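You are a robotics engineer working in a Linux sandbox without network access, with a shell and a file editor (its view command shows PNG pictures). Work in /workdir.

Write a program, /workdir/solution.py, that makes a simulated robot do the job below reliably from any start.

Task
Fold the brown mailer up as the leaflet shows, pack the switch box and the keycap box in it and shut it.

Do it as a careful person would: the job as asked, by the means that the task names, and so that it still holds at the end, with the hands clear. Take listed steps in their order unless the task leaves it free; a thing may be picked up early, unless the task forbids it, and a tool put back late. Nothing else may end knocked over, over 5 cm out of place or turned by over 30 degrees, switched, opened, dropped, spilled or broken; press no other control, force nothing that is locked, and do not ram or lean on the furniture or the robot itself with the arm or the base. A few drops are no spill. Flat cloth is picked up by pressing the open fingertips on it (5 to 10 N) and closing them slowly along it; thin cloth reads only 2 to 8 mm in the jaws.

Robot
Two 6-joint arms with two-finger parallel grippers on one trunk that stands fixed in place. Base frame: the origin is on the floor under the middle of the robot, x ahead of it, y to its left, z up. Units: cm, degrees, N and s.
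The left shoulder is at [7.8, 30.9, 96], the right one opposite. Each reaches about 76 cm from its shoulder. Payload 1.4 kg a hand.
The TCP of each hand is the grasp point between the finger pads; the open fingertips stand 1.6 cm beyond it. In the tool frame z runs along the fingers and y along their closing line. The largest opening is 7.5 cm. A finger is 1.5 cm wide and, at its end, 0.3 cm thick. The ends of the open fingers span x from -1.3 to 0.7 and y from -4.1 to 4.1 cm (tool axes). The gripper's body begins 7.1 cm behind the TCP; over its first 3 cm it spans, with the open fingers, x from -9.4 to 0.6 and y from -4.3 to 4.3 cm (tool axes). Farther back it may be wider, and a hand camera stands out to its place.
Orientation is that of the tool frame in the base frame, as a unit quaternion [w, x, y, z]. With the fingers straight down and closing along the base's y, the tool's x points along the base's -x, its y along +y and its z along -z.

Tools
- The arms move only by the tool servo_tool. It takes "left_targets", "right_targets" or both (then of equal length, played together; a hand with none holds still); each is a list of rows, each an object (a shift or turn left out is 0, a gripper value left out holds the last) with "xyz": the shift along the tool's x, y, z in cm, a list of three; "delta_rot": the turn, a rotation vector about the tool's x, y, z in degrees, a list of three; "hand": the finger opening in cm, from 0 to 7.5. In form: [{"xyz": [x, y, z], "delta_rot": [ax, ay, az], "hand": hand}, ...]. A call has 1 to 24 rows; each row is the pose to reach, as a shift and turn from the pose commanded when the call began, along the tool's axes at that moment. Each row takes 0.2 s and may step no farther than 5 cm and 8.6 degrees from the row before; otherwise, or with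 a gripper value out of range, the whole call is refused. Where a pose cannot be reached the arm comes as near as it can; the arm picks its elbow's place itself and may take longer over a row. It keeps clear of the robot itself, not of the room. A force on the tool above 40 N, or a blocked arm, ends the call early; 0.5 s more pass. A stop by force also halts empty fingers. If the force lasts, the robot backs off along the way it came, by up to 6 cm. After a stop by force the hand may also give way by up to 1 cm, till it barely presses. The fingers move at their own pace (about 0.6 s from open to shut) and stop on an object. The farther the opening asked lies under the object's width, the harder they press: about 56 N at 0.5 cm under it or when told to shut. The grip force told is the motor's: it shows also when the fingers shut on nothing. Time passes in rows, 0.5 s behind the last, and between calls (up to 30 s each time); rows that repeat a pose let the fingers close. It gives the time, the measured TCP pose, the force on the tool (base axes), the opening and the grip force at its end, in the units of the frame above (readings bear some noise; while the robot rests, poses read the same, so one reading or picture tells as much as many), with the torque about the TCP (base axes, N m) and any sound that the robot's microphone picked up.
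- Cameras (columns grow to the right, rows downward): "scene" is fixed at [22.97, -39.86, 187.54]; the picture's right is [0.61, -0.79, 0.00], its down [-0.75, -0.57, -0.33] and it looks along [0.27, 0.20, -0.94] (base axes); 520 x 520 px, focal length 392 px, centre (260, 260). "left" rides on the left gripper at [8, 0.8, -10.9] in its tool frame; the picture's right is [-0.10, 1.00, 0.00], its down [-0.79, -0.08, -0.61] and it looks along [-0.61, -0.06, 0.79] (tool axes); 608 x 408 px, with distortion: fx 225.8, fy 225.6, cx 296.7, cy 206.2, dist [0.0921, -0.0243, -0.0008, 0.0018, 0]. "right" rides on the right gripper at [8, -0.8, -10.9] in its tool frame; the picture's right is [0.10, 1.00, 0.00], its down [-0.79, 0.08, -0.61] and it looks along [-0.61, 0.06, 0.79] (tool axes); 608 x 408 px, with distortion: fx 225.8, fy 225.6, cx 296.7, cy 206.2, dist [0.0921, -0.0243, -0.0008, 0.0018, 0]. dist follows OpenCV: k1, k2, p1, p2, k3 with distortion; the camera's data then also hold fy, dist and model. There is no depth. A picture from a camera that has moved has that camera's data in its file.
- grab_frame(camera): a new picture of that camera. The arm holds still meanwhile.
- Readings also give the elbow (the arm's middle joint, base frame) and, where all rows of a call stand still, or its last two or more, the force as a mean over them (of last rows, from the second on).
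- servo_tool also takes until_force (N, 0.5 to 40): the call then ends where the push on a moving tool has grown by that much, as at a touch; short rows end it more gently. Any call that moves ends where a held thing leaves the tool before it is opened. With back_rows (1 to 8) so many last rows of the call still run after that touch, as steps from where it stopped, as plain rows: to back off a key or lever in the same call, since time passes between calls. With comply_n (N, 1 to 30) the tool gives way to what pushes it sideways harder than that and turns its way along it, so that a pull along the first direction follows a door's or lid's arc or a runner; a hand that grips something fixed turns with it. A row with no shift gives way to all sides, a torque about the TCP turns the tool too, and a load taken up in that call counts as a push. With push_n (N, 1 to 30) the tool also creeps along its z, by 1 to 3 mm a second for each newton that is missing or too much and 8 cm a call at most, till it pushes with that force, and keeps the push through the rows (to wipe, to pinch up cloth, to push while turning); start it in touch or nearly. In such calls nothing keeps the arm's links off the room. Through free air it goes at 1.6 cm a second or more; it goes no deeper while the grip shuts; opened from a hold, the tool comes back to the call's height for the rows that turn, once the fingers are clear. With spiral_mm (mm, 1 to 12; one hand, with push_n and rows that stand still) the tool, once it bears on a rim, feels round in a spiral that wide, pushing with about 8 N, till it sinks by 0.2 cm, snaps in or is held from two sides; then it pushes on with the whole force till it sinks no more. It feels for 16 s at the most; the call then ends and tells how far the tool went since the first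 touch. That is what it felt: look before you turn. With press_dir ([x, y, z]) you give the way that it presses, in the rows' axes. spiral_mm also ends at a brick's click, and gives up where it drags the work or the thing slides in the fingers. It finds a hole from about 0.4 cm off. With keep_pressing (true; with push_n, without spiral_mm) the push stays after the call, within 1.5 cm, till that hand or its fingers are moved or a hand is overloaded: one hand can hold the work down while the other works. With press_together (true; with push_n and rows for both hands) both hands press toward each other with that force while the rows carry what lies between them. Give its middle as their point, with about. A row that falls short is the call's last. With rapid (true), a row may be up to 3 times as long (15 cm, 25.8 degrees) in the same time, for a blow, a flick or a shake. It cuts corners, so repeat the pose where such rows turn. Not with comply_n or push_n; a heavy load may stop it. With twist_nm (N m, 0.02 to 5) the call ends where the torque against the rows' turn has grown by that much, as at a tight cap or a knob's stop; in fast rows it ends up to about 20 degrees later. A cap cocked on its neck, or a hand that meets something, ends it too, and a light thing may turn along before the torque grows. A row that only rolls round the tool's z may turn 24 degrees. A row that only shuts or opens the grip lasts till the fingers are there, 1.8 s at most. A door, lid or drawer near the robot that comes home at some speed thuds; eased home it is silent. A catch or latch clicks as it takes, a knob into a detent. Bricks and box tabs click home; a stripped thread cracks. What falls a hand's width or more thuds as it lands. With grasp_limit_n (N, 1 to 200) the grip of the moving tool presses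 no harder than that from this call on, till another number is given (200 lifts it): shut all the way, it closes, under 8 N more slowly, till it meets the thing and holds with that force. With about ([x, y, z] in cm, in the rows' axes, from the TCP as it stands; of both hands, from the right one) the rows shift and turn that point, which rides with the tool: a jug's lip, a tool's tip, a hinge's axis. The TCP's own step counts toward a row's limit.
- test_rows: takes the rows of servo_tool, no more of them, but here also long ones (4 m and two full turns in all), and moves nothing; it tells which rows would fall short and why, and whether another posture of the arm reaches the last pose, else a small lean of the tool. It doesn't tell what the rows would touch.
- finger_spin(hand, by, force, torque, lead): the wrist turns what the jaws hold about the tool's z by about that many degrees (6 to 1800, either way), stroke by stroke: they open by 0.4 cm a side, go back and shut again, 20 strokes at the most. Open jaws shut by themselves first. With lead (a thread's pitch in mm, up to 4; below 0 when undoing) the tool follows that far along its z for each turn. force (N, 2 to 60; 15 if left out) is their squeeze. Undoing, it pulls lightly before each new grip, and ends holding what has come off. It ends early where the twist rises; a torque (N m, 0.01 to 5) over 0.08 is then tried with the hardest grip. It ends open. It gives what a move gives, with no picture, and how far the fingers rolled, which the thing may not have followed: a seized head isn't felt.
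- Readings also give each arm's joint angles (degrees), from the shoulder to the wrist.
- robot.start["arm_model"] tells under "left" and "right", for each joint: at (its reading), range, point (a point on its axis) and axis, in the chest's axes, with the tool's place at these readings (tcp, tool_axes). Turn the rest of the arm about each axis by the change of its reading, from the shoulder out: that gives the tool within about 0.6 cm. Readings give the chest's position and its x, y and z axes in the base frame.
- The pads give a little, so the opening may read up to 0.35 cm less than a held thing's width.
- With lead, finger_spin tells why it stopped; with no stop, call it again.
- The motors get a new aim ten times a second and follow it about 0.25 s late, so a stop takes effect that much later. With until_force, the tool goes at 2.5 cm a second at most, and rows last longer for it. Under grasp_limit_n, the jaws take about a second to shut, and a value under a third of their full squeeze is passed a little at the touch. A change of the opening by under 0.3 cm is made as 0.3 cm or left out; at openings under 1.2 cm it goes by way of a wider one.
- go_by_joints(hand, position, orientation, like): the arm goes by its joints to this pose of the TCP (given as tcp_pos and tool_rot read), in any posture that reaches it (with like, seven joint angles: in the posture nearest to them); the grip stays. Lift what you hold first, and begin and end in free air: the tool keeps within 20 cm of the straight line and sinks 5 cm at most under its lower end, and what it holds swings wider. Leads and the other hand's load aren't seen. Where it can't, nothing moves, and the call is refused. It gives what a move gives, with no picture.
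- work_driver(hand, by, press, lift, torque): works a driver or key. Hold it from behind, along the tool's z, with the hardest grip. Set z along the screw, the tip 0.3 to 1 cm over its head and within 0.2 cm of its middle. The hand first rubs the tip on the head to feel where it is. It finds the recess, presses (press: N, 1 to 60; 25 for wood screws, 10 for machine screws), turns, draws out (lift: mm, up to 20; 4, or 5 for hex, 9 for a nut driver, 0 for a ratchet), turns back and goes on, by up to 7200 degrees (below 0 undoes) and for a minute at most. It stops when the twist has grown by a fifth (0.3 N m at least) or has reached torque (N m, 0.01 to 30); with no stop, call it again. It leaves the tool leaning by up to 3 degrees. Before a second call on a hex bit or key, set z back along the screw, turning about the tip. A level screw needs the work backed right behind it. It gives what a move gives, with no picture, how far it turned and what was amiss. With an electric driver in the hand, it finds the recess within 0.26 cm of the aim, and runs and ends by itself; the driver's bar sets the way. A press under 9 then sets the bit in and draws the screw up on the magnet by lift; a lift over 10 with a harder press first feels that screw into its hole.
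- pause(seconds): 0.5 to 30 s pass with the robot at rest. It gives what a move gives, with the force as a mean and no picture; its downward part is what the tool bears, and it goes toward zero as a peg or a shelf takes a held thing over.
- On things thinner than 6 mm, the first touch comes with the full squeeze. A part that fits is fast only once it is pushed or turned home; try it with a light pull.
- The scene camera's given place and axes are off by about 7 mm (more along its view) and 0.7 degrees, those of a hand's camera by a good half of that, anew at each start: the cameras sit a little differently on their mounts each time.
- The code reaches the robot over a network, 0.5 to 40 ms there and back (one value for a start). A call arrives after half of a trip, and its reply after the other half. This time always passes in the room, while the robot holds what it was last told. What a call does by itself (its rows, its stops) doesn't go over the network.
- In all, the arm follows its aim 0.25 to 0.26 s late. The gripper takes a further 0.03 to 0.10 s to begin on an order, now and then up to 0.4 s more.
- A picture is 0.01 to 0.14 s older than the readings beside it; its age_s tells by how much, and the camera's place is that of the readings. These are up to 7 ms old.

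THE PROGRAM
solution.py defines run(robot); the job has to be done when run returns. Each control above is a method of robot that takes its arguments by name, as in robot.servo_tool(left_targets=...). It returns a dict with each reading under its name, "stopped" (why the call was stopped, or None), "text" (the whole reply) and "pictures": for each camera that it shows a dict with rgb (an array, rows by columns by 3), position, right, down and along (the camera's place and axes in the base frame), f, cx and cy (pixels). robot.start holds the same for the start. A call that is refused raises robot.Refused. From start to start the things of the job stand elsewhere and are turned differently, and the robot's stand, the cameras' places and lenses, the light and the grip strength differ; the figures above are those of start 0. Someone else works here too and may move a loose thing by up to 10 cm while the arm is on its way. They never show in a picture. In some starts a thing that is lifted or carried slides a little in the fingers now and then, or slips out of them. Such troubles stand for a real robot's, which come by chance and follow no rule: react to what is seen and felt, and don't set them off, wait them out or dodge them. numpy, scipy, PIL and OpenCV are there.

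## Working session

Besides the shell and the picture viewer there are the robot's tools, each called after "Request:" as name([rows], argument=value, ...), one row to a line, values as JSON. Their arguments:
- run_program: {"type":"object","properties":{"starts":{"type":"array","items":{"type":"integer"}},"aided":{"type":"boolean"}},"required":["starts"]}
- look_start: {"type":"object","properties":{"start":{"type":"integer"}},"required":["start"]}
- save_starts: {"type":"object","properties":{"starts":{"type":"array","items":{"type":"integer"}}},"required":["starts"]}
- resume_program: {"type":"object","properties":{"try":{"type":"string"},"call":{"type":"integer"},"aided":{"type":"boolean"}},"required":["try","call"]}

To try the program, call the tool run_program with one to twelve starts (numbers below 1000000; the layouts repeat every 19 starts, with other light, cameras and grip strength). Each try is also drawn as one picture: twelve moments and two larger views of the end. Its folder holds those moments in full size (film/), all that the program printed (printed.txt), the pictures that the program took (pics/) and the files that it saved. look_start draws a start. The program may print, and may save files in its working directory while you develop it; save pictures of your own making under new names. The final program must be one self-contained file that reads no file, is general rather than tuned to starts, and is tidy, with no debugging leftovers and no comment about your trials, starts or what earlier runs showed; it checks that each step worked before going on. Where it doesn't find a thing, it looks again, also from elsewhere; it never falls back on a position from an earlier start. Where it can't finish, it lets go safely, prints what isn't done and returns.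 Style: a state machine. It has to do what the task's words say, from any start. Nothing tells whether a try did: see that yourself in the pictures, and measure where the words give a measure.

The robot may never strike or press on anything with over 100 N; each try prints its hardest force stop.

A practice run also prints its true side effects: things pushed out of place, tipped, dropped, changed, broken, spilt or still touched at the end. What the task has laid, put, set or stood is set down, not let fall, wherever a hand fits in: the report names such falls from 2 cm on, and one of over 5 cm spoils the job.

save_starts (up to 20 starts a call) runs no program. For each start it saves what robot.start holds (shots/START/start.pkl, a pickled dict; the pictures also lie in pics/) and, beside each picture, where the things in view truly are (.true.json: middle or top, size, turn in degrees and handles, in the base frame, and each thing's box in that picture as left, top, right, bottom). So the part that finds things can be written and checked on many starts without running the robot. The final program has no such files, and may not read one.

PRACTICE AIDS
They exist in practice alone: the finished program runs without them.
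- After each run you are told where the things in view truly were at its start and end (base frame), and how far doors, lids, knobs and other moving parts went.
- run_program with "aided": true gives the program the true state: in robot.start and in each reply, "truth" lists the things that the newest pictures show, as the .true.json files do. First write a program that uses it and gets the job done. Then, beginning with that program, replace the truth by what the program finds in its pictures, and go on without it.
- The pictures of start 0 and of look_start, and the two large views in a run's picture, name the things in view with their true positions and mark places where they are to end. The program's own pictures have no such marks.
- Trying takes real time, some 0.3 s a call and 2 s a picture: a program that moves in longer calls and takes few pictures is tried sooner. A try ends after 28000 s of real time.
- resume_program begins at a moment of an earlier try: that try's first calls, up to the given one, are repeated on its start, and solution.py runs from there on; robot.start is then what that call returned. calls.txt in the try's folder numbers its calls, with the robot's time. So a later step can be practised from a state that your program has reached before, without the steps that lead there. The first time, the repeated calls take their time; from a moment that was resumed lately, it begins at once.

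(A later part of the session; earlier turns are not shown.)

```bash
cd /workdir && sed -n 1,460p src/e_job.py
```

```text
# ---------------------------------------------------------------- the job

PARK = Aim((33, 35, 96), lean(0, 10, 0), 7.5)
EAR_IN = 62          # an ear that is folded in this far gives way to the side wall
TURN = 43            # the mailer's heading while a hand reaches round its walls
ANYWHERE = range(34, 69, 7), range(-28, 29, 7), range(-180, 180, 24)      # guesses at the mailer's x, y and heading


def footprint(polygons, mask=None):
    """The cells of the table map that the polygons cover."""
    mask = np.zeros(CELLS.shape[:2], np.uint8) if mask is None else mask
    for polygon in polygons:
        cv2.fillPoly(mask, [np.int32(8 * (polygon[:, :2] - CELLS[0, 0, :2])[:, ::-1])], 1, shift=3)
    return mask


class Job:
    """The state machine: each state does one step, and what is seen after it decides on the next."""

    TRIES = {"survey": 5, "calibrate": 4, "clear_table": 8, "place": 10, "fold_side": 6, "pack": 8, "recover": 5}
    WORKED = {"lift_front": ("front", "front_ear"), "fold_front": ("front",), "fold_back": ("back", "back_ear"),
              "fold_ears": ("front_ear", "back_ear"), "fold_side": ("front_ear", "back_ear"),
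              "bend_flap": ("flap",), "set_flap": ("flap",), "bend_wing": ("wing",), "squash_wing": ("wing",), "shut": ("lid", "flap")}

    def __init__(self, robot):
        self.robot, self.rig = robot, Rig(robot)
        self.sight, self.mailer = Sight(self.rig), Mailer(45, 0, 0)
        self.left, self.right = self.hands = [Hand(name, self.rig, self.mailer) for name in HANDS]
        self.boxes = [Box("switch box", 9.0, 4.6, "yellow"), Box("keycap box", 8.5, 4.0, "purple")]
        self.views, self.free, self.spot = [], None, None
        self.cleared, self.flap_set, self.tries = False, False, {}
        self.state = ("survey",)

    def other(self, hand):
        return self.right if hand is self.left else self.left

    # ------------------------------------------------------------ looking

    def look(self, *hands, slack=(1.0, 1.0, 3.0)):
        """Update the mailer from these hands' pictures; gives how far it lay from where it was thought to be."""
        mailer, views = self.mailer, [self.sight.view(hand.name) for hand in hands]
        before, fold = mailer.pose.copy(), dict(mailer.fold)
        best = self.sight.track(mailer, views, slack), mailer.pose, mailer.fold, self.sight.doubt
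        nearby = [centre + np.arange(-reach, reach + 1, reach / 2) for centre, reach in zip(before, (10, 10, 36))]
        for grid in (nearby, ANYWHERE)[:len(hands)]:
            if best[0] < 0.75:
                mailer.fold = fold
                for mailer.pose in self.sight.search(mailer, views, *grid)[:3]:
                    mailer.fold = dict(fold)
                    found = self.sight.track(mailer, views, (3, 3, 8)), mailer.pose, mailer.fold, self.sight.doubt
                    best = max(best, found, key=lambda b: b[0])
        shift = np.abs(wrap(best[1] - before) / (1, 1, 4)).max()
        if best[0] < (0.55 if shift < 3 else 0.7):
            mailer.pose, mailer.fold = before, fold
            raise Setback("the mailer isn't to be seen")
        _, mailer.pose, mailer.fold, doubt = best
        mailer.pose[2] = wrap(mailer.pose[2])
        mailer.doubt = {c: min(old, 5) if doubt[c] < 4 else old for c, old in mailer.doubt.items()}
        self.views = views
        return shift

    def approach(self, hand, *path):
        """Take a free hand along a path, and look from its end till the mailer is where it is thought to be."""
        for _ in range(3):
            hand.go(*path)
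            self.rig.anchor(hand.name)
            path = path[-1:]
            if self.look(hand) < 1.5:
                return
        raise Setback("the mailer doesn't stay where it was seen")

    def park(self, *hands):
        self.rig.move({hand.name: hand.mirrored(PARK) for hand in hands})

    def let_go(self, hand):
        """Open the jaws a little and draw the hand back along its fingers."""
        here, hand.holding = hand.here(), False
        here = here.shifted(0, 0 if hand.arm.gap < 0.08 else min(hand.arm.gap + 2.3, 7.5))
        hand.relax()
        hand.knead(here, here, here, backed(here, 1), backed(here, 10), speed=12)

    def leave(self, hand):
        if hand.holding:
            self.let_go(hand)

    def overlook(self, tries):
        """Take both hands to where their cameras see the whole work place, a little elsewhere at each try."""
        spot = Aim((33 + 3 * (tries % 2 == 0), (17, 28, 13)[(tries - 1) % 3], 103), lean(0, 18 + 3 * ((tries - 1) % 4), 0), 7.5)
        self.rig.move({hand.name: hand.mirrored(spot) for hand in self.hands})

    def survey(self):
        """Find the flat blank."""
        self.overlook(self.tries[self.state])
        self.views = [self.sight.view(name) for name in HANDS]
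        for pose in self.sight.search(self.mailer, self.views, *ANYWHERE)[:3]:
            self.mailer.pose = pose
            for view in self.views:
                view.R, view.t, _ = view.eye.pose(view.q)
            if self.sight.fit(self.mailer, self.views, (5, 5, 10), {}, WIDE, sway=8) > 0.75:
                return ("calibrate",)
        return ("survey",)

    def calibrate(self):
        """Learn where the hands and their cameras truly are, from pictures of the blank in several postures."""
        for hand in self.hands:
            self.park(self.other(hand))
            middle = vec(np.clip(self.mailer.pose[0] + 2, 44, 49), np.clip(hand.sign * self.mailer.pose[1], 0, 12), TABLE)
            for R in (slant(-14, 22), slant(4, 44), slant(42, 8), lean(-90, 36, -85), lean(-20, 14, -40), lean(0, 25, 28)):
                camera = middle - 33 * R @ vec(-0.34, 0, 0.94)
                camera[0] = max(camera[0], 23)
                hand.travel(hand.mirrored(Aim(camera + R @ vec(-8, 0, 12.3), R, 7.5)))
                self.views.append(self.sight.view(hand.name))
                if self.sight.fit(self.mailer, self.views[-1:], (0.01, 0.01, 0.01), {}, WIDE, sway=12) < 0.6:
                    self.views.pop()
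                    break
        self.park(*self.hands)
        found = self.sight.fit(self.mailer, self.views, (2, 2, 4), {}, (4, 3, 3, 2), learn=True)
        sway = max(np.linalg.norm(view.eye.pose(view.q)[1] - view.t) for view in self.views)
        for hand in self.hands:
            hand.arm.resync()
        if len(self.views) < 14 or found < 0.7 or sway > 0.8:
            return ("survey",)
        self.choose_spot()
        return ("clear_table",)

    def choose_spot(self):
        """Map the free table, and choose where the mailer is folded."""
        for box in self.boxes:
            box.pose = self.sight.find_box(box, self.views)
        taken = footprint(self.mailer.polygons() + [box.corners(box.pose)[:4] for box in self.boxes if box.pose is not None])
        free = np.uint8(self.sight.bare_table(self.views)) | cv2.dilate(taken, np.ones((7, 7), np.uint8))
        self.free = cv2.morphologyEx(free, cv2.MORPH_CLOSE, np.ones((5, 5), np.uint8))
        ys = CELLS[0, :, 1]
        blocked = ys[self.free[38:60].mean(0) < 0.6]
        right, left = max(blocked[blocked < -15], default=-60), min(blocked[blocked > 15], default=60)
        self.free[:, (ys <= right) | (ys >= left)] = 0
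        self.spot = vec(46, min(max(0, right + 29), max(left - 32, (left + right) / 2)))
        self.views = []

    # ------------------------------------------------------------ the boxes

    def find_box(self, box, hand):
        """Look for a box from above, first where it was last seen."""
        last = [] if box.pose is None else [(box.pose[0] - 6, hand.sign * box.pose[1], 92), (box.pose[0] - 9, hand.sign * box.pose[1], 101)]
        for x, y, z in last + [(36, 26, 101), (36, 8, 101), (46, 20, 101), (38, 40, 101), (40, -4, 101)]:
            p = vec(min(x, 48), hand.sign * y, z)
            hand.travel(Aim(p, hand.natural(p + (z - TABLE) / 3 * U), 7.5))
            pose = self.sight.find_box(box, [self.sight.view(hand.name)])
            if pose is not None:
                box.pose = pose
                return True
        return False

    @staticmethod
    def box_grip(box, pose, lift=0.0, grip=None, lean_by=None):
        """The aim, in the base frame, of a hand that holds the box at pose."""
        return Aim((*pose[:2], box.base + 0.85 + lift), lean(pose[2], lean_by or box.lean, pose[2]), grip)

    def handy(self, hand, pose):
        """The pose with its heading turned, if need be, to the end that suits the hand's wrist."""
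        toward = np.degrees(np.arctan2(pose[1] - 30 * hand.sign, pose[0] - 6))
        return vec(*pose[:2], toward + (pose[2] - toward + 90) % 180 - 90)

    def pick(self, box, hand):
        """Grip a box across its width and lift it clear of the table."""
        if not self.find_box(box, hand):
            raise Setback(f"the {box.name} isn't to be seen")
        for _ in range(3):
            box.pose = self.handy(hand, box.pose)
            box.lean = 22 if hand.reaches(self.box_grip(box, box.pose, 3, lean_by=22)) else 36
            hand.travel(self.box_grip(box, box.pose, 10, 7.5), self.box_grip(box, box.pose, 6, 7.5))
            self.rig.anchor(hand.name)
            before, pose = box.pose, self.sight.find_box(box, [self.sight.view(hand.name)])
            if pose is None:
                raise Setback(f"the {box.name} is gone from under the hand")
            box.pose = vec(*pose[:2], before[2] + (pose[2] - before[2] + 90) % 180 - 90)
            if np.abs((box.pose - before) / (1, 1, 10)).max() < 1.5:
                break
        else:
            raise Setback(f"the {box.name} doesn't stay where it was seen")
        hand.travel(self.box_grip(box, box.pose, 2.5, box.width + 2), settle=True)
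        low = self.box_grip(box, box.pose)
        hand.travel(low, speed=6, settle=True)
        hand.box = box
        self.rig.move({hand.name: gripping(low, 0, 6)}, grasp_limit_n=20)
        self.check_box(box, hand)
        if abs(self.sight.off_middle(box, self.sight.view(hand.name))) > 1.7:
            raise Setback(f"the {box.name} isn't held at its middle")
        hand.travel(low.shifted(1.0 * UP), speed=5)
        self.check_box(box, hand)

    def check_box(self, box, hand):
        if not box.fits(hand.arm.gap):
            raise Setback(f"the {box.name} isn't in the jaws")

    def set_down(self, box, hand, low, anyhow=False):
        """Lower the box till the hand is at low, and let go; with anyhow, also where the box comes to rest sooner."""
        hand.travel(low.shifted(1.5 * UP), speed=6, settle=True)
        self.check_box(box, hand)
        hand.travel(low, speed=2, settle=True)
        if hand.arm.miss()[2] < -1 and not anyhow:
            raise Setback(f"the {box.name} rests on something")
        self.rig.move({hand.name: gripping(low, box.width + 0.7, 4)}, grasp_limit_n=200)
        hand.box = None
        hand.travel(low.shifted(3 * UP), low.shifted(8 * UP), speed=10)

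    def room(self, box):
        """For each cell of the table, how far it is from all that the folding sweeps and from other things."""
        trial, mask = Mailer(0, 0, 0), np.zeros_like(self.free)
        stops = np.array([self.mailer.pose, self.swung(), (*self.spot, -5), (*self.spot, TURN)])
        for a, b in zip(stops, stops[1:]):
            for trial.pose in np.linspace(a, b, 25):
                footprint(trial.polygons(), mask)
        footprint([np.array([(-4, -26), (4, -26), (4, 26), (-4, 26)]) + self.spot], mask)
        footprint([other.corners(other.pose)[:4] for other in self.boxes if other is not box and other.pose is not None], mask)
        return cv2.distanceTransform(1 - mask, cv2.DIST_L2, 5), cv2.distanceTransform(self.free, cv2.DIST_L2, 5)

    def clear_table(self):
        """Move a box out of the way of the folding, if one is in it."""
        for box, hand in zip(self.boxes, self.hands):
            if box.pose is None and not self.find_box(box, hand):
                raise Setback(f"the {box.name} isn't to be seen")
            swept, free = self.room(box)

            def margin(pose, distances):
                rim = np.linspace(box.corners(pose)[:4], np.roll(box.corners(pose)[:4], 1, 0), 5)[..., :2] - CELLS[0, 0, :2]
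                return cv2.remap(distances, np.float32(rim[..., 1]), np.float32(rim[..., 0]), cv2.INTER_LINEAR).min()
            if margin(box.pose, swept) > 0.8:
                continue
            start = self.handy(hand, box.pose)
            poses = [vec(x, hand.sign * y, start[2] + turn) for x in np.arange(34, 66, 1.5) for y in np.arange(8, 46, 1.5)
                     for turn in range(-90, 91, 30)]
            poses.sort(key=lambda pose: -min(margin(pose, swept), margin(pose, free) - 0.5, 2.5)
                       + 0.02 * np.linalg.norm((pose - start) / (1, 1, 10)))
            goal = next(pose for pose in poses if hand.reaches(self.box_grip(box, pose, 7, lean_by=14)))
            self.pick(box, hand)
            goal[2] = box.pose[2] + (goal[2] - box.pose[2] + 90) % 180 - 90
            if not hand.reaches(self.box_grip(box, goal, 7, lean_by=14)):
                goal[2] -= 180 * np.sign(goal[2] - box.pose[2])
            height = 1.0 if min(margin(pose, free) for pose in np.linspace(box.pose, goal, 12)) > 0.5 else 5.5
            hand.travel(self.box_grip(box, box.pose, height), self.box_grip(box, goal, height), speed=12)
            self.set_down(box, hand, self.box_grip(box, goal, -0.1))
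            box.pose = goal
            self.park(hand)
        self.cleared = True

    # ------------------------------------------------------------ placing the blank

    def nudge(self, corners, goal):
        """Slide the blank to goal with fingertips in the corners between its ears and its side panels.

        corners gives for each hand the signs of its corner's u and v.
        """
        mailer, hands = self.mailer, list(corners)

        def aims(gap, height, down=0.0):
            result, (turned, t) = {}, mailer.place()
            for hand, signs in corners.items():
                signs = vec(*signs, 0)
                p = turned @ (signs * (5.2, 13.3, 0)) + t
                R = hand.natural(p)
                size = np.abs(turned.T @ R[:, :2]) @ (0.6, 0.35)
                result[hand.name] = Aim(p + turned @ (signs * (size + gap)) + (height + size[2]) * UP, R, 0, -down * UP)
            return result
        for _ in range(3):
            self.rig.move(aims(0.8, 10))
            for hand in hands:
                self.rig.anchor(hand.name)
            if self.look(*hands) < 1.5:
                break
        self.rig.move(aims(0.8, 1.2))
        self.rig.settle([hand.name for hand in hands])
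        path = [aims(0.8, 0.1, 2)]
        self.rig.move(path[0], 2)
        for mailer.pose in np.linspace(mailer.pose, goal, 9):
            path.append(aims(0.05, 0.1, 2))
            for name, aim in path[-1].items():
                aim.force += 2 * unit(aim.p - path[-2][name].p + 1e-6 * UP)
        self.rig.move({name: [step[name] for step in path[1:]] for name in path[0]}, 5)
        self.rig.move({name: [aims(0.6, 0.3)[name], aims(1, 10)[name]] for name in path[0]})
        self.look(*hands, slack=(2, 2, 6))

    def swung(self):
        """The pose of a blank that lies crosswise, once a fingertip has swung it round; else its pose as it is."""
        pose = self.mailer.pose
        pose[2] = wrap(pose[2])
        if abs(pose[2]) < 42:
            return pose
        yaw, pivot = np.sign(pose[2]) * max(abs(pose[2]) - 55, 28), vec(5, -10.8 * np.sign(pose[2]), 0)
        return vec(*pose[:2] + ((rot(UP, pose[2]) - rot(UP, yaw)) @ pivot)[:2], yaw)

    def place(self):
        """Bring the blank toward its spot: swing it round with one hand, or slide it between both."""
        pose, goal = self.mailer.pose, self.swung()
        if goal is not pose:
            corner = pose[1] + (rot(UP, pose[2]) @ (-5.2, 13.3 * np.sign(pose[2]), 0))[1]
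            hand = self.left if corner + 10 * np.sign(pose[2]) > 0 else self.right
            self.park(self.other(hand))
            return self.nudge({hand: (-1, np.sign(pose[2]))}, goal)
        goal = vec(*self.spot, -5)
        turn = np.radians(goal[2] - pose[2])
        du, dv, _ = rot(UP, -(goal[2] + pose[2]) / 2) @ (goal - pose) + 4.5 * turn * V

        def least_push(ends):
            twist = (144 * turn - (5.2 * ends[int(dv > 0)] - 4.5) * dv) / 26.6
            return min(ends[0] * (twist - du / 2), -ends[1] * (twist + du / 2))
        ends = max(((1, 1), (1, -1), (-1, 1), (-1, -1)), key=least_push)
        self.nudge({hand: (end, hand.sign) for hand, end in zip(self.hands, ends)}, goal)

    # ------------------------------------------------------------ the front and back walls

    def hold_floor(self, hand, u):
        spot = Aim((u, 4, 0.45), slant(np.interp(hand.sign * self.mailer.pose[2], [-45, 0], [8, 20]), 14 + abs(self.mailer.pose[2]) / 3), 0)
        self.approach(hand, spot.shifted(12 * UP, 0))
        hand.go(spot.shifted(1.5 * UP), settle=True)
        hand.holding = True
        hand.go(spot, spot.shifted(0, force=-12 * UP), speed=2)

    def peel(self, hand, wall, top):
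        """Bend an ear up off the table by pressing a fingertip against its end and lifting."""
        u = 7.3 if wall == "back" else -7.3

        def edge(angle, out=0.0, z=0.0, inward=0.0, lift=0.0, down=0.0):
            c, s = polar(angle)
            p = (u, 8.5 + (4.8 + out) * c + MID * s, MID + (4.8 + out) * s - MID * c + z)
            return by_finger(p, slant(8, 5), 4.5, 1, (0, -inward * c - lift * s, lift * c - inward * s - down))
        self.approach(hand, edge(0, 1, 9))
        hand.go(edge(0, 0.8, 1.2), settle=True)
        hand.go(edge(0, 0.8), edge(0, 0.8, down=1.5), speed=2)
        hand.go(edge(0, inward=1, down=1.5), edge(0, inward=4, down=1.5), speed=1.5)
        hand.go(*(edge(angle, inward=4, lift=min(angle / 15, 1.2)) for angle in (0, 5, 10, 20, 30, 40, 50, top)), speed=4)
        hand.go(edge(top), edge(top, 2, 2), speed=8)
        hand.expect(14, **{wall + "_ear": 24})

    def take_ear(self, hand, wall, u, R, top):
        """Get a finger under an ear, which is peeled up first if it lies flat."""
        under = by_finger((u, 11.2, 0.75), R, 3.3, 1)
        for _ in range(3):
            if hand.angle(wall + "_ear") < 17:
                self.peel(hand, wall, top)
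            self.approach(hand, under.shifted(vec(0, 4, 6), 3.3))
            if hand.angle(wall + "_ear") >= 17:
                hand.go(under.shifted(vec(0, 3.5, 0.2)), settle=True)
                hand.knead(under, speed=4)
                return
        raise Setback(f"the {wall} ear stays flat")

    def check_pinch(self, hand, what, least=0.1, most=0.45):
        if not least < hand.arm.gap < most:
            raise Setback(f"the jaws read {hand.arm.gap:.2f} cm at {what}")

    def lift_front(self):
        """Bend the front wall up off the table by its ear."""
        hand = self.left

        def ear(angle, grip=0):
            return Aim(hand.on("front_ear", -7.4, 10.7, MID, front_ear=42, front=angle), rot(V, angle) @ slant(48, 42), grip)
        self.hold_floor(self.right, -3)
        self.take_ear(hand, "front", -7.4, slant(46, 40), 60)
        hand.go(*gripping(ear(0), 0, 5))
        self.check_pinch(hand, "the front ear")
        hand.go(*(ear(angle).shifted(0, 0, -min(angle / 15, 2) * UP) for angle in (15, 30, 45, 58, 68)), speed=4)
        hand.go(ear(50), *gripping(ear(33), 0, 1), *gripping(ear(33), 3, 3), backed(ear(33, 3), 6), speed=8)
        hand.expect(12, front=27, front_ear=24)
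        self.leave(self.right)
        self.park(self.right)
        self.look(hand)

    @staticmethod
    def front_grip(angle, grip=0, down=0.0, r=2.2, aside=False):
        """A pinch on the front wall, r from its crease; aside leaves room for the other hand."""
        (c, s), (v, r, inward) = polar(angle), (4.5, max(r, 3), 42) if aside else (3, r, 28)
        return Aim((-5.15 - r * c, v, MID + r * s), rot(V, max(angle, 45) - 90) @ crosswise(inward), grip, -down * UP)

    def hold_front(self, hand, aside=False):
        """Pinch the front wall, coming down along it from its edge."""
        def at(angle, grip=0, r=2.2):
            return self.front_grip(angle, grip, r=r, aside=aside)
        self.approach(hand, at(hand.angle("front"), r=7.5).shifted(vec(0, 3, 5), 4.5))
        angle = hand.angle("front")
        hand.go(at(angle, 4.5, 7.3), settle=True)
        hand.holding = True
        hand.go(at(angle + 2, 4.5, 5), at(max(angle, 40), 2.6, 3.6), at(max(angle, 45), 1.8), *gripping(at(max(angle, 45)), 0), speed=6)
        self.check_pinch(hand, "the front wall")

    def carry(self, hand, goal, aim):
        """Slide the mailer, held with the hand at aim, to a pose."""
        path, start = [], self.mailer.pose.copy()
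        for self.mailer.pose in np.linspace(start, goal, 2 + int(abs(goal[2] - start[2]) / 12))[1:]:
            path.append(hand.world(aim))
        hand.travel(*path, speed=8, settle=True)

    def fold_front(self):
        """Turn the mailer by its front wall, and bend the wall well over so that it stays up."""
        hand = self.left
        self.hold_front(hand)
        hand.go(self.front_grip(60, down=2), self.front_grip(75, down=2), speed=5)
        self.carry(hand, (*self.spot, TURN), self.front_grip(60))
        hand.go(*(self.front_grip(angle, down=3) for angle in (75, 100, 120, 135, 146)), speed=4)
        self.robot.pause(seconds=14)
        hand.go(self.front_grip(120, down=2), self.front_grip(88, down=1), speed=4)
        self.leave(hand)
        hand.expect(8, front=85, front_ear=0)
        self.approach(hand, Aim((0, 17, 13), slant(20, 5), 4.5))

    def fold_back(self):
        """Swing the back wall and the lid up by the back ear."""
        hand = self.left

        def ear(angle, grip=0, down=0.0):
            bend = np.interp(angle, [0, 45, 80, 120, 150], [55, 22, 0, -15, -28])
            return Aim(hand.on("back_ear", 8.6, 11.3, MID, back_ear=bend, back=angle),
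                       rot(V, -angle) @ slant(90 - bend, -32), grip, -down * UP)
        self.hold_floor(self.right, 1.5)
        self.take_ear(hand, "back", 8.6, slant(42, -20), 65)
        hand.go(ear(0, 2.5), *gripping(ear(0), 0), speed=5)
        self.check_pinch(hand, "the back ear")
        self.leave(self.right)
        self.park(self.right)
        path, yaw = [], self.mailer.pose[2]
        for angle in (*range(10, 151, 10), 154):
            self.mailer.pose[2] = np.interp(angle, [10, 60], [yaw, 15])
            path.append(hand.world(ear(angle, down=np.interp(angle, [0, 30, 100, 150], [0, 3, 3, 5]))))
        hand.travel(*path, speed=4)
        self.robot.pause(seconds=14)
        hand.go(ear(130, down=4), ear(105, down=3), ear(85, down=2), speed=5)
        hand.go(*gripping(ear(85), 3, 3), backed(ear(85, 3), 7))
        hand.expect(10, back=85, back_ear=-4)
        hand.expect(5, lid=3)
        hand.expect(9, wing=-15)
        self.approach(hand, Aim((1, 19, 15), slant(38, 8), 7.5))

    # ------------------------------------------------------------ the ears and the side walls

    def push_ear(self, hand, wall):
        """Push an ear in, far past square, so that it springs back to about square."""
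        name, sign = wall + "_ear", 1 if wall == "back" else -1
        inward, forward = {"back": ((54, 54, 53, 44, 21, 8), (17, 22, 29, 37, 44, 50)),
                           "front": ((10, 10, 20, 25, 30, 30), (42, 40, 35, 30, 25, 18))}[wall]

        def behind(angle, force=0.0):
            R = slant(*(np.interp(angle, np.arange(0, 151, 30), turns) for turns in (inward, forward)))
            c, s = polar(angle)
            return Aim(hand.on(name, 7.75 * sign, 11.9, -0.5, **{name: angle}), R, 0, (-sign * force * c, -force * s, 0))
        self.approach(hand, behind(min(hand.angle(name), 60) - 25).shifted(vec(0, 5, 7), 0))
        first = min(hand.angle(name), 60) - 25
        hand.go(behind(first).shifted(vec(0, 3, 3)), behind(first), speed=10)
        hand.go(*(behind(angle, np.clip(angle / 50, 0, 2.5)) for angle in np.linspace(first, 155, 12)[1:]), speed=4)
        self.robot.pause(seconds=8)
        hand.go(behind(135, 1), *map(behind, (120, 100, 80)), speed=8)
        hand.go(backed(behind(80), 8))
        hand.expect(20, **{name: 85})
        hand.expect(8, back=75)

    def steady(self, holder, down=0.0):
        """Have a hand hold the front wall, with the mailer square on its spot; gives that hand's aim.

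        The wall leans out a little, so that the side walls' tops pass its edge.
```

```bash
cd /workdir && sed -n '461,$p' src/e_job.py
```

```text
        """
        hold = self.front_grip(86.5, down=down, aside=True)
        if not holder.holding:
            self.park(self.other(holder))
            self.hold_front(holder, aside=True)
            holder.go(hold.shifted(0))
            holder.expect(3, front=88)
            self.carry(holder, (*self.spot, 0), hold.shifted(0))
        holder.go(hold)
        return hold

    def fold_ears(self, index):
        """Fold in both ears of one side."""
        hand = self.hands[index]
        self.leave(hand)
        self.steady(self.other(hand), 2)
        for wall in ("back", "front"):
            if hand.angle(wall + "_ear") < EAR_IN:
                self.push_ear(hand, wall)
        self.approach(hand, Aim((-2, 15, 12), slant(25, 20), 5))

    def right_back(self, hand):
        """Push the lid till the back wall is upright."""
        def behind(angle, out=0.0):
            R = slant(62, 30)
            return Aim(vec(5.15, 7.3 + out, MID) + rot(V, -angle) @ vec(18.8, 0, -MID) + 3 * R[:, 2] - 0.65 * R[:, 0], R, 0)
        first = min(hand.angle("back") + 0.7 * hand.angle("lid"), 80) - 10
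        hand.go(behind(first + 20, 10), behind(first, 7))
        hand.go(behind(first), behind(85), behind(102), speed=8)
        hand.go(behind(80), behind(80, 7), speed=10)
        hand.expect(5, back=85, lid=2)

    def roll_side(self, hand, holder, loose, hold):
        """Raise a side panel, and roll it over the ears and down inside."""
        def outside(angle):
            bend = max(angle - 90, 0)
            top = min(0.8 * bend, 88)
            r = np.interp(angle, [90, 130, 190, 227, 247], [3.8, 3.2, 2.8, 3.2, 4])
            off = np.interp(angle, [0, 40, 150, 180, 230], [0.8, 0.45, 0.35, 0.1, 0])
            R = slant(np.interp(angle, [0, 40, 90, 180, 220], [45, 44, 30, 5, 0]), np.interp(angle, [0, 40, 90, 130], [5, 12, 30, 38]))
            force = np.interp(angle, [0, 20, 90, 105, 200, 247], [0, 1.2, 1.5, 2.8, 3.2, 2.5])
            return by_finger(hand.on("inner", 0.3, 15.32 + r, -off, outer=angle - bend, top=top, inner=bend - top), R,
                             np.interp(angle, [135, 175, 215, 247], [0, 7, 7, 4]), -1, force * vec(0, -polar(angle)[1], polar(angle)[0]))
        pivot, tilt, under = vec(0, 21, 0), rot(U, -8), Aim((0, 23.3, 1.3), slant(44, 5), 0)
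        holder.go(Aim(tilt @ (hold.p - pivot) + pivot, tilt @ hold.R, 0), speed=5, settle=True)
        hand.go(under.shifted(2 * UP), settle=True)
        hand.knead(under, under.shifted(-4.1 * V), speed=4)
        holder.go(loose.shifted(0), loose, speed=4)
        hand.go(*map(outside, (15, 30, 45, 60, 75, 90)), speed=5)
        holder.go(hold, speed=4)
        hand.go(*map(outside, (110, 130, 150, 165, 180, 195, 210, 227, 237, 247)), speed=4)

    def gather_side(self, hand):
        """Close a side that has been rolled and has sprung open: one finger rights its wall, the other folds it in."""
        def pad(outer, r, inward, gap, force=0.0, down=0.0, off=0.0):
            c, s = polar(outer)
            return by_finger(hand.on("outer", 0, 8.85 + r, -off, outer=outer), slant(inward, 36), gap, 1, (0, -force * s, force * c - down))
        outer = np.clip(hand.angle("outer"), 35, 90)
        near = pad(outer, 4, 48, 7.5, off=0.9)
        hand.go(backed(near, 9), backed(near, 4), settle=True)
        hand.go(near, *(pad(angle, 4, 44, 7.5, 2) for angle in np.linspace(outer, 90, 4)), speed=5)
        hand.go(pad(90, 4, 25, 4.6, 2), pad(90, 3.6, 12, 3.9, 1, 2.5), pad(90, 2.8, 0, 2.8, 0, 2), speed=3)

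    def latch(self, hand):
        """Squeeze the double wall and draw it down till its tab clicks into the floor; failing that, press on its top."""
        def astride(z, grip, down=0.0):
            return Aim((0.8, 8.5, z), slant(0, 38), grip, -down * UP)

        def atop(z, grip, down=0.0):
            return Aim((0, 8.3, z), slant(0, 38), grip, -down * UP)
        for grip in (1.05, 1.0, 1.05, 1.0):
            hand.knead(*gripping(astride(2.6, 2), 2, 3), *gripping(astride(2.6, grip), grip, 5))
            hand.knead(astride(0.8, None, 5), speed=2)
            hand.knead(*gripping(astride(1.4, 2.5), 2.5, 3))
            if "click" in self.rig.heard:
                hand.holding = True
                return
        hand.knead(astride(1.4, 3), astride(7.8, 3), speed=6)
        hand.go(*gripping(atop(7.8, 0.5), 0.5, 5), settle=True)
        hand.knead(atop(6.8, None), atop(6.6, None, 12), speed=2)
        hand.knead(atop(7, None), atop(8.5, None), speed=4)
        hand.go(atop(11, None), Aim((-4, 16, 14), slant(20, 25), 0))

    def fold_side(self, index):
        """Lock a side wall over its ears, while the other hand holds the front wall or the wall that is locked."""
        hand = self.hands[index]
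        holder = self.other(hand)
        self.leave(hand)
        if holder.latched:
            loose = hold = Aim((0.7, 8.55, 1), slant(0, 36), 0, -2 * UP)
            if not holder.holding:
                self.park(hand)
                self.hold_side(holder)
            holder.knead(*gripping(holder.here(), 2, 3), hold.shifted(0.3 * UP), speed=4)
            holder.knead(*gripping(hold, 0, 5))
            self.check_pinch(holder, "the side wall", 0.6, 1.2)
        else:
            loose, hold = self.front_grip(82, down=5, aside=True), self.steady(holder, 5)
            self.right_back(hand)
        self.approach(hand, Aim((0, 24, 13), slant(44, 5), 0))
        self.rig.heard = ""
        try:
            if hand.angle("top") + hand.angle("inner") < 65:
                self.roll_side(hand, holder, loose, hold)
            else:
                self.gather_side(hand)
            self.latch(hand)
        finally:
            hand.latched = "click" in self.rig.heard
            if hand.latched:
                hand.expect(0, outer=90, top=80, inner=99, front_ear=89.5, back_ear=89.5, front=89.5, back=89.5)
            else:
                hand.expect(8, top=41, inner=65)
                hand.expect(30, outer=48)
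        if hand.latched and holder.latched:
            self.leave(hand)
            self.leave(holder)
            self.park(*self.hands)

    # ------------------------------------------------------------ packing

    def turn(self, yaw):
        """Bring the folded mailer to its spot and a heading by its front wall; each hand works the headings of its own side."""
        def pose(yaw):
            return vec(*self.spot, yaw) + (2.5 * abs(yaw) / TURN, 4 * yaw / TURN, 0)       # turned, it lies farther from the table's edge
        grip, clear = self.front_grip(90, r=3.2), Aim((-9, 12, 16), crosswise(28), 2.6)
        for _ in range(2):
            now = self.mailer.pose[2]
            if np.abs((self.mailer.pose - pose(yaw)) / (3, 3, 7)).max() < 1:
                return
            hand = self.left if (now if abs(now) > 15 else yaw + now) > 0 else self.right
            self.park(self.other(hand))
            self.approach(hand, clear, backed(grip.shifted(0, 2.6), 9))
            hand.go(backed(grip.shifted(0, 2.6), 4.5), settle=True)
            hand.holding = True
            hand.go(grip.shifted(0), *gripping(grip, 0), speed=7)
            self.check_pinch(hand, "the front wall")
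            self.carry(hand, pose(yaw * (hand.sign * yaw > 0)), grip)
            self.leave(hand)
            hand.go(clear)

    @staticmethod
    def over(box, u, v, z, tilt):
        """The aim of a hand that holds a box along the mailer's length, with the box's bottom at z."""
        return Aim((u, v, z + 0.85), rot(V, -tilt) @ crosswise(box.lean))

    def way_in(self, box, hand):
        """Aims in the base frame that take a box from over its place to the mailer's side, round the lid and its wing."""
        start, end = hand.local(self.box_grip(box, box.pose, 7)), self.over(box, -5, 15, 8, 15)
        way = [start]
        if start.p[0] > 0:
            for share in np.linspace(0.2, 1, 5):
                aim = start.toward(self.over(box, min(start.p[0], 5.5), 23.7, 7, 15), share)
                lid = vec(5.5, np.clip(aim.p[1], -12.7, 12.7), aim.p[2])
                way.append(aim.shifted(unit(aim.p - lid) * max(11 - np.linalg.norm(aim.p - lid), 0)))
        return [hand.world(aim) for aim in way + [end]]

    def check_packed(self, box, hand, felt=False):
        """Look into the mailer, and note whether the box lies there; felt tells that the hand has set it down there."""
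        box.base, box.packed = TABLE + self.filled(), felt
        self.approach(hand, self.over(box, -2, 4, 11, 15).shifted(0, 7.5))
        pose = self.sight.find_box(box, self.views)
        if pose is not None:
            box.packed = (np.abs(hand.local(self.box_grip(box, pose)).p[:2]) < (3.5, 6)).all()
        hand.go(self.over(box, -6, 14, 13, 15))

    def filled(self):
        return BOARD + Box.HEIGHT * sum(box.packed for box in self.boxes)

    def pack(self, index):
        """Turn the mailer so that the wrist clears its lid, and lay a box in its middle."""
        box, hand = self.boxes[index], self.hands[index]
        self.turn(hand.sign * TURN)
        self.park(self.other(hand))
        if box.astray:
            hand.go(self.over(box, -6, 14, 13, 15))
            self.check_packed(box, hand)
        if not box.packed:
            box.base = TABLE
            self.pick(box, hand)
            box.astray = True
            hand.travel(*self.way_in(box, hand), speed=14)
            self.approach(hand, self.over(box, -2, 4, 8, 15))
            self.check_box(box, hand)
            hand.go(self.over(box, 0, 0, 7, 8), settle=True)
            self.set_down(box, hand, hand.world(self.over(box, 0, 0, self.filled(), 5)))
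            self.check_packed(box, hand, felt=True)

    # ------------------------------------------------------------ the lid

    def hold_side(self, hand):
        def wall(grip, z, u=-2.2, down=0.0):
            return Aim((u, 8.5, z), slant(0, 48), grip, -down * UP)
        self.approach(hand, wall(3.2, 12, -6))
        hand.go(wall(3.2, 8, -3.5), settle=True)
        hand.holding = True
        hand.go(wall(3.2, 4.2), *gripping(wall(0, 4.2), 0), wall(0, 4.2, down=3), speed=8)
        self.check_pinch(hand, "the side wall", 0.6, 1.2)

    def hold_lid(self, hand):
        """Pinch the lid from the side, reaching across its flat wing."""
        def lid(v, grip, lift=0.0):
            angle = hand.angle("lid")
            return Aim(hand.on("lid", 13.7 + lift, v, MID, lid=angle), rot(V, -angle) @ crosswise(70), grip)
        self.approach(hand, lid(19, 5, 3))
        hand.go(lid(13.5, 5), settle=True)
        hand.holding = True
        hand.go(lid(6.3, 5), *gripping(lid(6.3, 0), 0), speed=8)
        self.check_pinch(hand, "the lid")
        hand.expect(3, lid=0)
        hand.go(lid(6.3, 0), speed=4)

    def brace(self, hand, hold):
        """Set the mailer square, and have the other hand take this hold on it unless it has one."""
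        holder = self.other(hand)
        if not holder.holding:
            self.leave(hand)
            self.turn(0)
            self.park(hand)
            hold(holder)

    @staticmethod
    def wing_grip(hand, angle, grip=0):
        lid = hand.angle("lid")
        return Aim(hand.on("wing", 14.4, 10.1, MID, wing=angle), rot(V, 1 - lid) @ lean(angle - 90, 74, angle - 90), grip)

    def hold_wing(self, hand):
        """Pinch a wing, coming along it from its edge."""
        self.approach(hand, backed(self.wing_grip(hand, min(hand.angle("wing"), 92), 4), 11))
        grip = self.wing_grip(hand, min(hand.angle("wing"), 92), 4)
        hand.go(backed(grip, 5), settle=True)
        hand.go(grip, *gripping(grip, 0), speed=8)
        self.check_pinch(hand, "the wing")

    def bend_wing(self, index):
        """Swing a wing in, to break its crease."""
        hand = self.hands[index]
        self.brace(hand, self.hold_side)
        self.hold_wing(hand)
        hand.go(*(self.wing_grip(hand, angle) for angle in np.linspace(hand.angle("wing"), 100, 9)[1:]), speed=4)
        self.robot.pause(seconds=8)
        hand.go(self.wing_grip(hand, 80), self.wing_grip(hand, 58), speed=8)
        self.let_go(hand)
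        hand.expect(8, wing=57)

    def squash_wing(self, index):
        """Sweep a bent wing round with one finger and press it flat on the lid, so that it springs back to about square."""
        hand, R = self.hands[index], crosswise(70)

        def sweep(angle, force=0.0):
            p, ahead = (hand.on("wing", 14.8, 10.7, -0.6, wing=a) for a in (angle, angle + 1))
            return by_finger(p, R, 5, -1, force * unit(ahead - p))

        def astride(grip, behind, force=0.0):
            return by_finger(hand.on("wing", 14.8, 10, MID, wing=180) + behind * U, R, grip, 1, -force * V)
        self.brace(hand, self.hold_side)
        self.approach(hand, sweep(hand.angle("wing")).shifted(vec(0, 8.5, 2), 5))
        start = hand.angle("wing")
        hand.go(sweep(start).shifted(2.5 * V), settle=True)
        for angle in np.linspace(start, 135, 5):
            hand.push(sweep(angle, min(0.5 + (angle - start) / 15, 3.5)))
        hand.go(astride(4, 0.5, 3.5), astride(3, 0.3, 3.5), speed=4)
        hand.relax()
        hand.go(*(astride(grip, 0.1, 3 * min(grip, 1)) for grip in (2, 1, 0.5, 0, 0, 0)))
        self.check_pinch(hand, "the lid and its wing", 0.28, 1.1)
        self.robot.pause(seconds=4)
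        hand.knead(*(astride(grip, 0.6) for grip in (1.5, 3, 4.5, 6, 7, 7)))
        hand.go(astride(7, 0.6).shifted(7 * V), astride(7, 0.6).shifted(vec(0, 13, 3)), speed=12)
        hand.expect(4, wing=101)
        self.look(hand)

    def bend_flap(self):
        """Pinch the tuck flap from the side and swing it over."""
        hand = self.right

        def flap(angle, lid, grip=0, force=0.0):
            return Aim(hand.on("flap", 23.6, 4.4, MID, flap=angle, lid=lid), rot(V, 2 - angle - lid) @ crosswise(66), grip, (force, 0, 0))
        self.brace(hand, self.hold_lid)
        self.approach(hand, backed(flap(hand.angle("flap"), hand.angle("lid"), 4), 12))
        start, lid = hand.angle("flap"), hand.angle("lid")
        hand.go(backed(flap(start, lid, 4), 7), settle=True)
        hand.go(flap(start, lid, 4), *gripping(flap(start, lid), 0), speed=8)
        self.check_pinch(hand, "the tuck flap")
        hand.go(*(flap(angle, -angle / 12, force=min(angle / 20, 2)) for angle in np.linspace(start, 102, 8)[1:]), speed=4)
        self.robot.pause(seconds=12)
        hand.go(flap(85, -4), flap(60, 0), *gripping(flap(60, 0), 3, 3), backed(flap(60, 0, 3), 8), speed=8)
        hand.expect(6, flap=52)

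    @staticmethod
    def tucking(hand, angle, force=0.0):
        """The aim of a hand whose nearer finger bears on the flap, with the other one behind the lid."""
        R = crosswise(56)
        return by_finger(hand.on("flap", 24.7, 1, flap=angle) - 0.7 * R[:, 0], R, 5, -1, force * rot(V, -angle) @ -U)

    def tuck(self, hand, most):
        """Push the flap down to past square."""
        self.approach(hand, self.tucking(hand, hand.angle("flap")).shifted(vec(0, 7, 4), 5))
        start = hand.angle("flap")
        hand.go(self.tucking(hand, start).shifted(2.5 * UP), settle=True)
        for angle in np.linspace(start, most, 4):
            hand.push(self.tucking(hand, angle, min(0.5 + (angle - start) / 14, 4)))

    def set_flap(self):
        """Hold the flap well over for a while, so that it gives more easily when the lid is shut."""
        hand = self.right
        self.brace(hand, self.hold_lid)
        self.tuck(hand, 120)
        self.robot.pause(seconds=12)
        hand.relax()
        hand.go(self.tucking(hand, 90), self.tucking(hand, 60), self.tucking(hand, 60).shifted(vec(0, 7, 4)), speed=10)
        hand.expect(6, flap=73)
        self.look(hand)
        self.flap_set = hand.angle("flap") > 62

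    @staticmethod
    def cage(hand, lid, behind, ahead, torque):
        """The aim of a hand with one fingertip on the lid and the other on the tucked flap, each so far from its crease."""
        back, front = hand.on("lid", 11 + behind, 1, lid=lid), hand.on("flap", 20.93 + ahead, 1, lid=lid, flap=114)
        du, _, dz = back - front
        R = rot(V, np.degrees(np.arctan2(-dz, du))) @ crosswise(56)
        force = rot(V, -lid) @ (torque / behind * -U + 3.3 * rot(V, -114) @ -U)
        return by_finger(back - 0.7 * R[:, 0], R, np.hypot(du, dz), 1, force)

    def shut(self):
        """Tuck the flap in with one finger while the other brings the lid down, and press it home."""
        hand = self.left
        self.leave(self.right)
        self.turn(0)
        self.park(self.right)
        self.tuck(hand, 112)
        rest = min(hand.angle("lid"), 60)
        for lid in np.linspace(rest, 69, 2 + int((69 - rest) / 10)):
            behind = min(np.interp(lid, [0, 33, 66], [8.8, 6.8, 6.2]), np.interp(rest, [20, 45], [9, 4.2]))
            hand.push(self.cage(hand, lid, behind, np.interp(lid, [58, 69], [3.5, 2.9]), min(8 + 2.5 * (lid - rest), 41)), speed=3)
        hand.relax()
        for lid, pitch, gap, force in ((72, -20, 5.6, 3.5), (80, -10, 7.4, 3.5), (92, 0, 7.4, 7)):
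            R = rot(V, pitch * (behind > 5)) @ crosswise(56)
            hand.knead(by_finger(hand.on("lid", 11 + behind, 1, lid=lid) - 0.7 * R[:, 0], R, gap, 1, -force * UP), speed=3)
        self.robot.pause(seconds=6)
        hand.expect(18, lid=88, flap=84)
        hand.go(hand.here().shifted(vec(0, 3, 6)), Aim((-6, 14, 14), slant(25, 25), 7))
        self.look(hand)

    # ------------------------------------------------------------ after a setback

    def withdraw(self, hand):
        """Get a hand out of whatever it was doing; a box in its jaws goes back to where it was taken from."""
        hand.relax()
        box, here = hand.box, hand.arm.pose()
        if box and box.fits(hand.arm.gap):
            if np.linalg.norm(here.p[:2] - box.pose[:2]) > 2:
                way = self.way_in(box, hand) if box.astray else [self.box_grip(box, box.pose, 7)]
                nearest = np.argmin([np.linalg.norm(aim.p - here.p) for aim in way])
                hand.travel(Aim((*here.p[:2], TABLE + 9), here.R), *way[nearest::-1], speed=10)
            self.set_down(box, hand, self.box_grip(box, box.pose, -0.1), anyhow=True)
        elif box:
            self.rig.move({hand.name: gripping(here, min(max(hand.arm.gap, box.width) + 0.7, 7.5))}, grasp_limit_n=200)
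            hand.box = None
            hand.travel(here.shifted(8 * UP))
        elif np.linalg.norm(here.p - hand.mirrored(PARK).p) > 3 and here.p[2] < TABLE + 24:
            self.let_go(hand)
            hand.travel(hand.arm.goal.shifted(np.clip(TABLE + 20 - hand.arm.goal.p[2], 0, 10) * UP))

    def clear_hands(self):
        for hand in sorted(self.hands, key=lambda hand: hand.holding):
            self.withdraw(hand)
        self.park(*self.hands)

    def recover(self):
        """Let go of everything, and see afresh how the mailer lies."""
        self.clear_hands()
        if self.spot is None:
            return ("survey",)
        self.overlook(self.tries[self.state])
        for name in HANDS:
            self.rig.anchor(name)
        self.look(*self.hands, slack=(3, 3, 10))
        self.park(*self.hands)
        self.tries[self.state] = 0

    def unsettle(self, name, index=0):
        """Doubt the creases that a step may have left at any angle."""
        hand = self.hands[index]
        for crease in self.WORKED.get(name, ()):
            if not (hand.latched and crease.endswith("ear")):
                hand.expect(22, **{crease: np.clip(hand.angle(crease), 25, 75)})

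    # ------------------------------------------------------------ the state machine

    def next_state(self):
        """The first step that isn't done, by what is known of the mailer and the boxes."""
        mailer, fold = self.mailer, self.mailer.fold
        if not self.cleared:
            return ("clear_table",)
        if not (self.left.latched and self.right.latched):
            if fold["front"] < 18:
                off = np.abs(mailer.pose - (*self.spot, -5) - (0.5, 0, 0))
                return ("place",) if (off > (3, 4, 15)).any() else ("lift_front",)
            if fold["back"] < 55:
                return ("fold_front",) if fold["front"] < 62 else ("fold_back",)
            for index, hand in enumerate(self.hands):
                if hand.angle("outer") < 25 and min(hand.angle("front_ear"), hand.angle("back_ear")) < EAR_IN:
                    return ("fold_ears", index)
            return ("fold_side", int(not self.right.latched))
        for index, box in enumerate(self.boxes):
            if not box.packed:
                return ("pack", index)
        if fold["lid"] > 83:
            return None
        if not self.flap_set:
            return ("bend_flap",) if fold["flap"] < 35 else ("set_flap",)
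        for index in (1, 0):
            wing = self.hands[index].angle("wing")
            if wing < 87:
                return ("bend_wing", index) if wing < 35 else ("squash_wing", index)
        return ("shut",)

    def step(self):
        state = name, *arguments = self.state
        self.tries[state] = self.tries.get(state, 0) + 1
        if self.tries[state] > self.TRIES.get(name, 4):
            self.state = None
            return
        try:
            self.state = getattr(self, name)(*arguments) or self.next_state()
        except (Setback, Blocked, self.robot.Refused) as trouble:
            print(f"{name}: {trouble}")
            self.unsettle(*state)
            self.state = ("recover",)

    def left_undone(self):
        undone = [] if self.left.latched and self.right.latched else ["the mailer isn't folded up"]
        undone += [f"the {box.name} isn't packed" for box in self.boxes if not box.packed]
        return undone + ([] if self.mailer.fold["lid"] > 83 else ["the mailer isn't shut"])

    def run(self):
        while self.state:
            self.step()
        for _ in range(3):
            try:
                self.clear_hands()
                break
            except (Setback, Blocked, self.robot.Refused) as trouble:
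                print(f"clearing the hands: {trouble}")
        undone = self.left_undone()
        print("Not done: " + "; ".join(undone) if undone else "Done: the mailer is folded, packed and shut.")


def run(robot):
    Job(robot).run()
```

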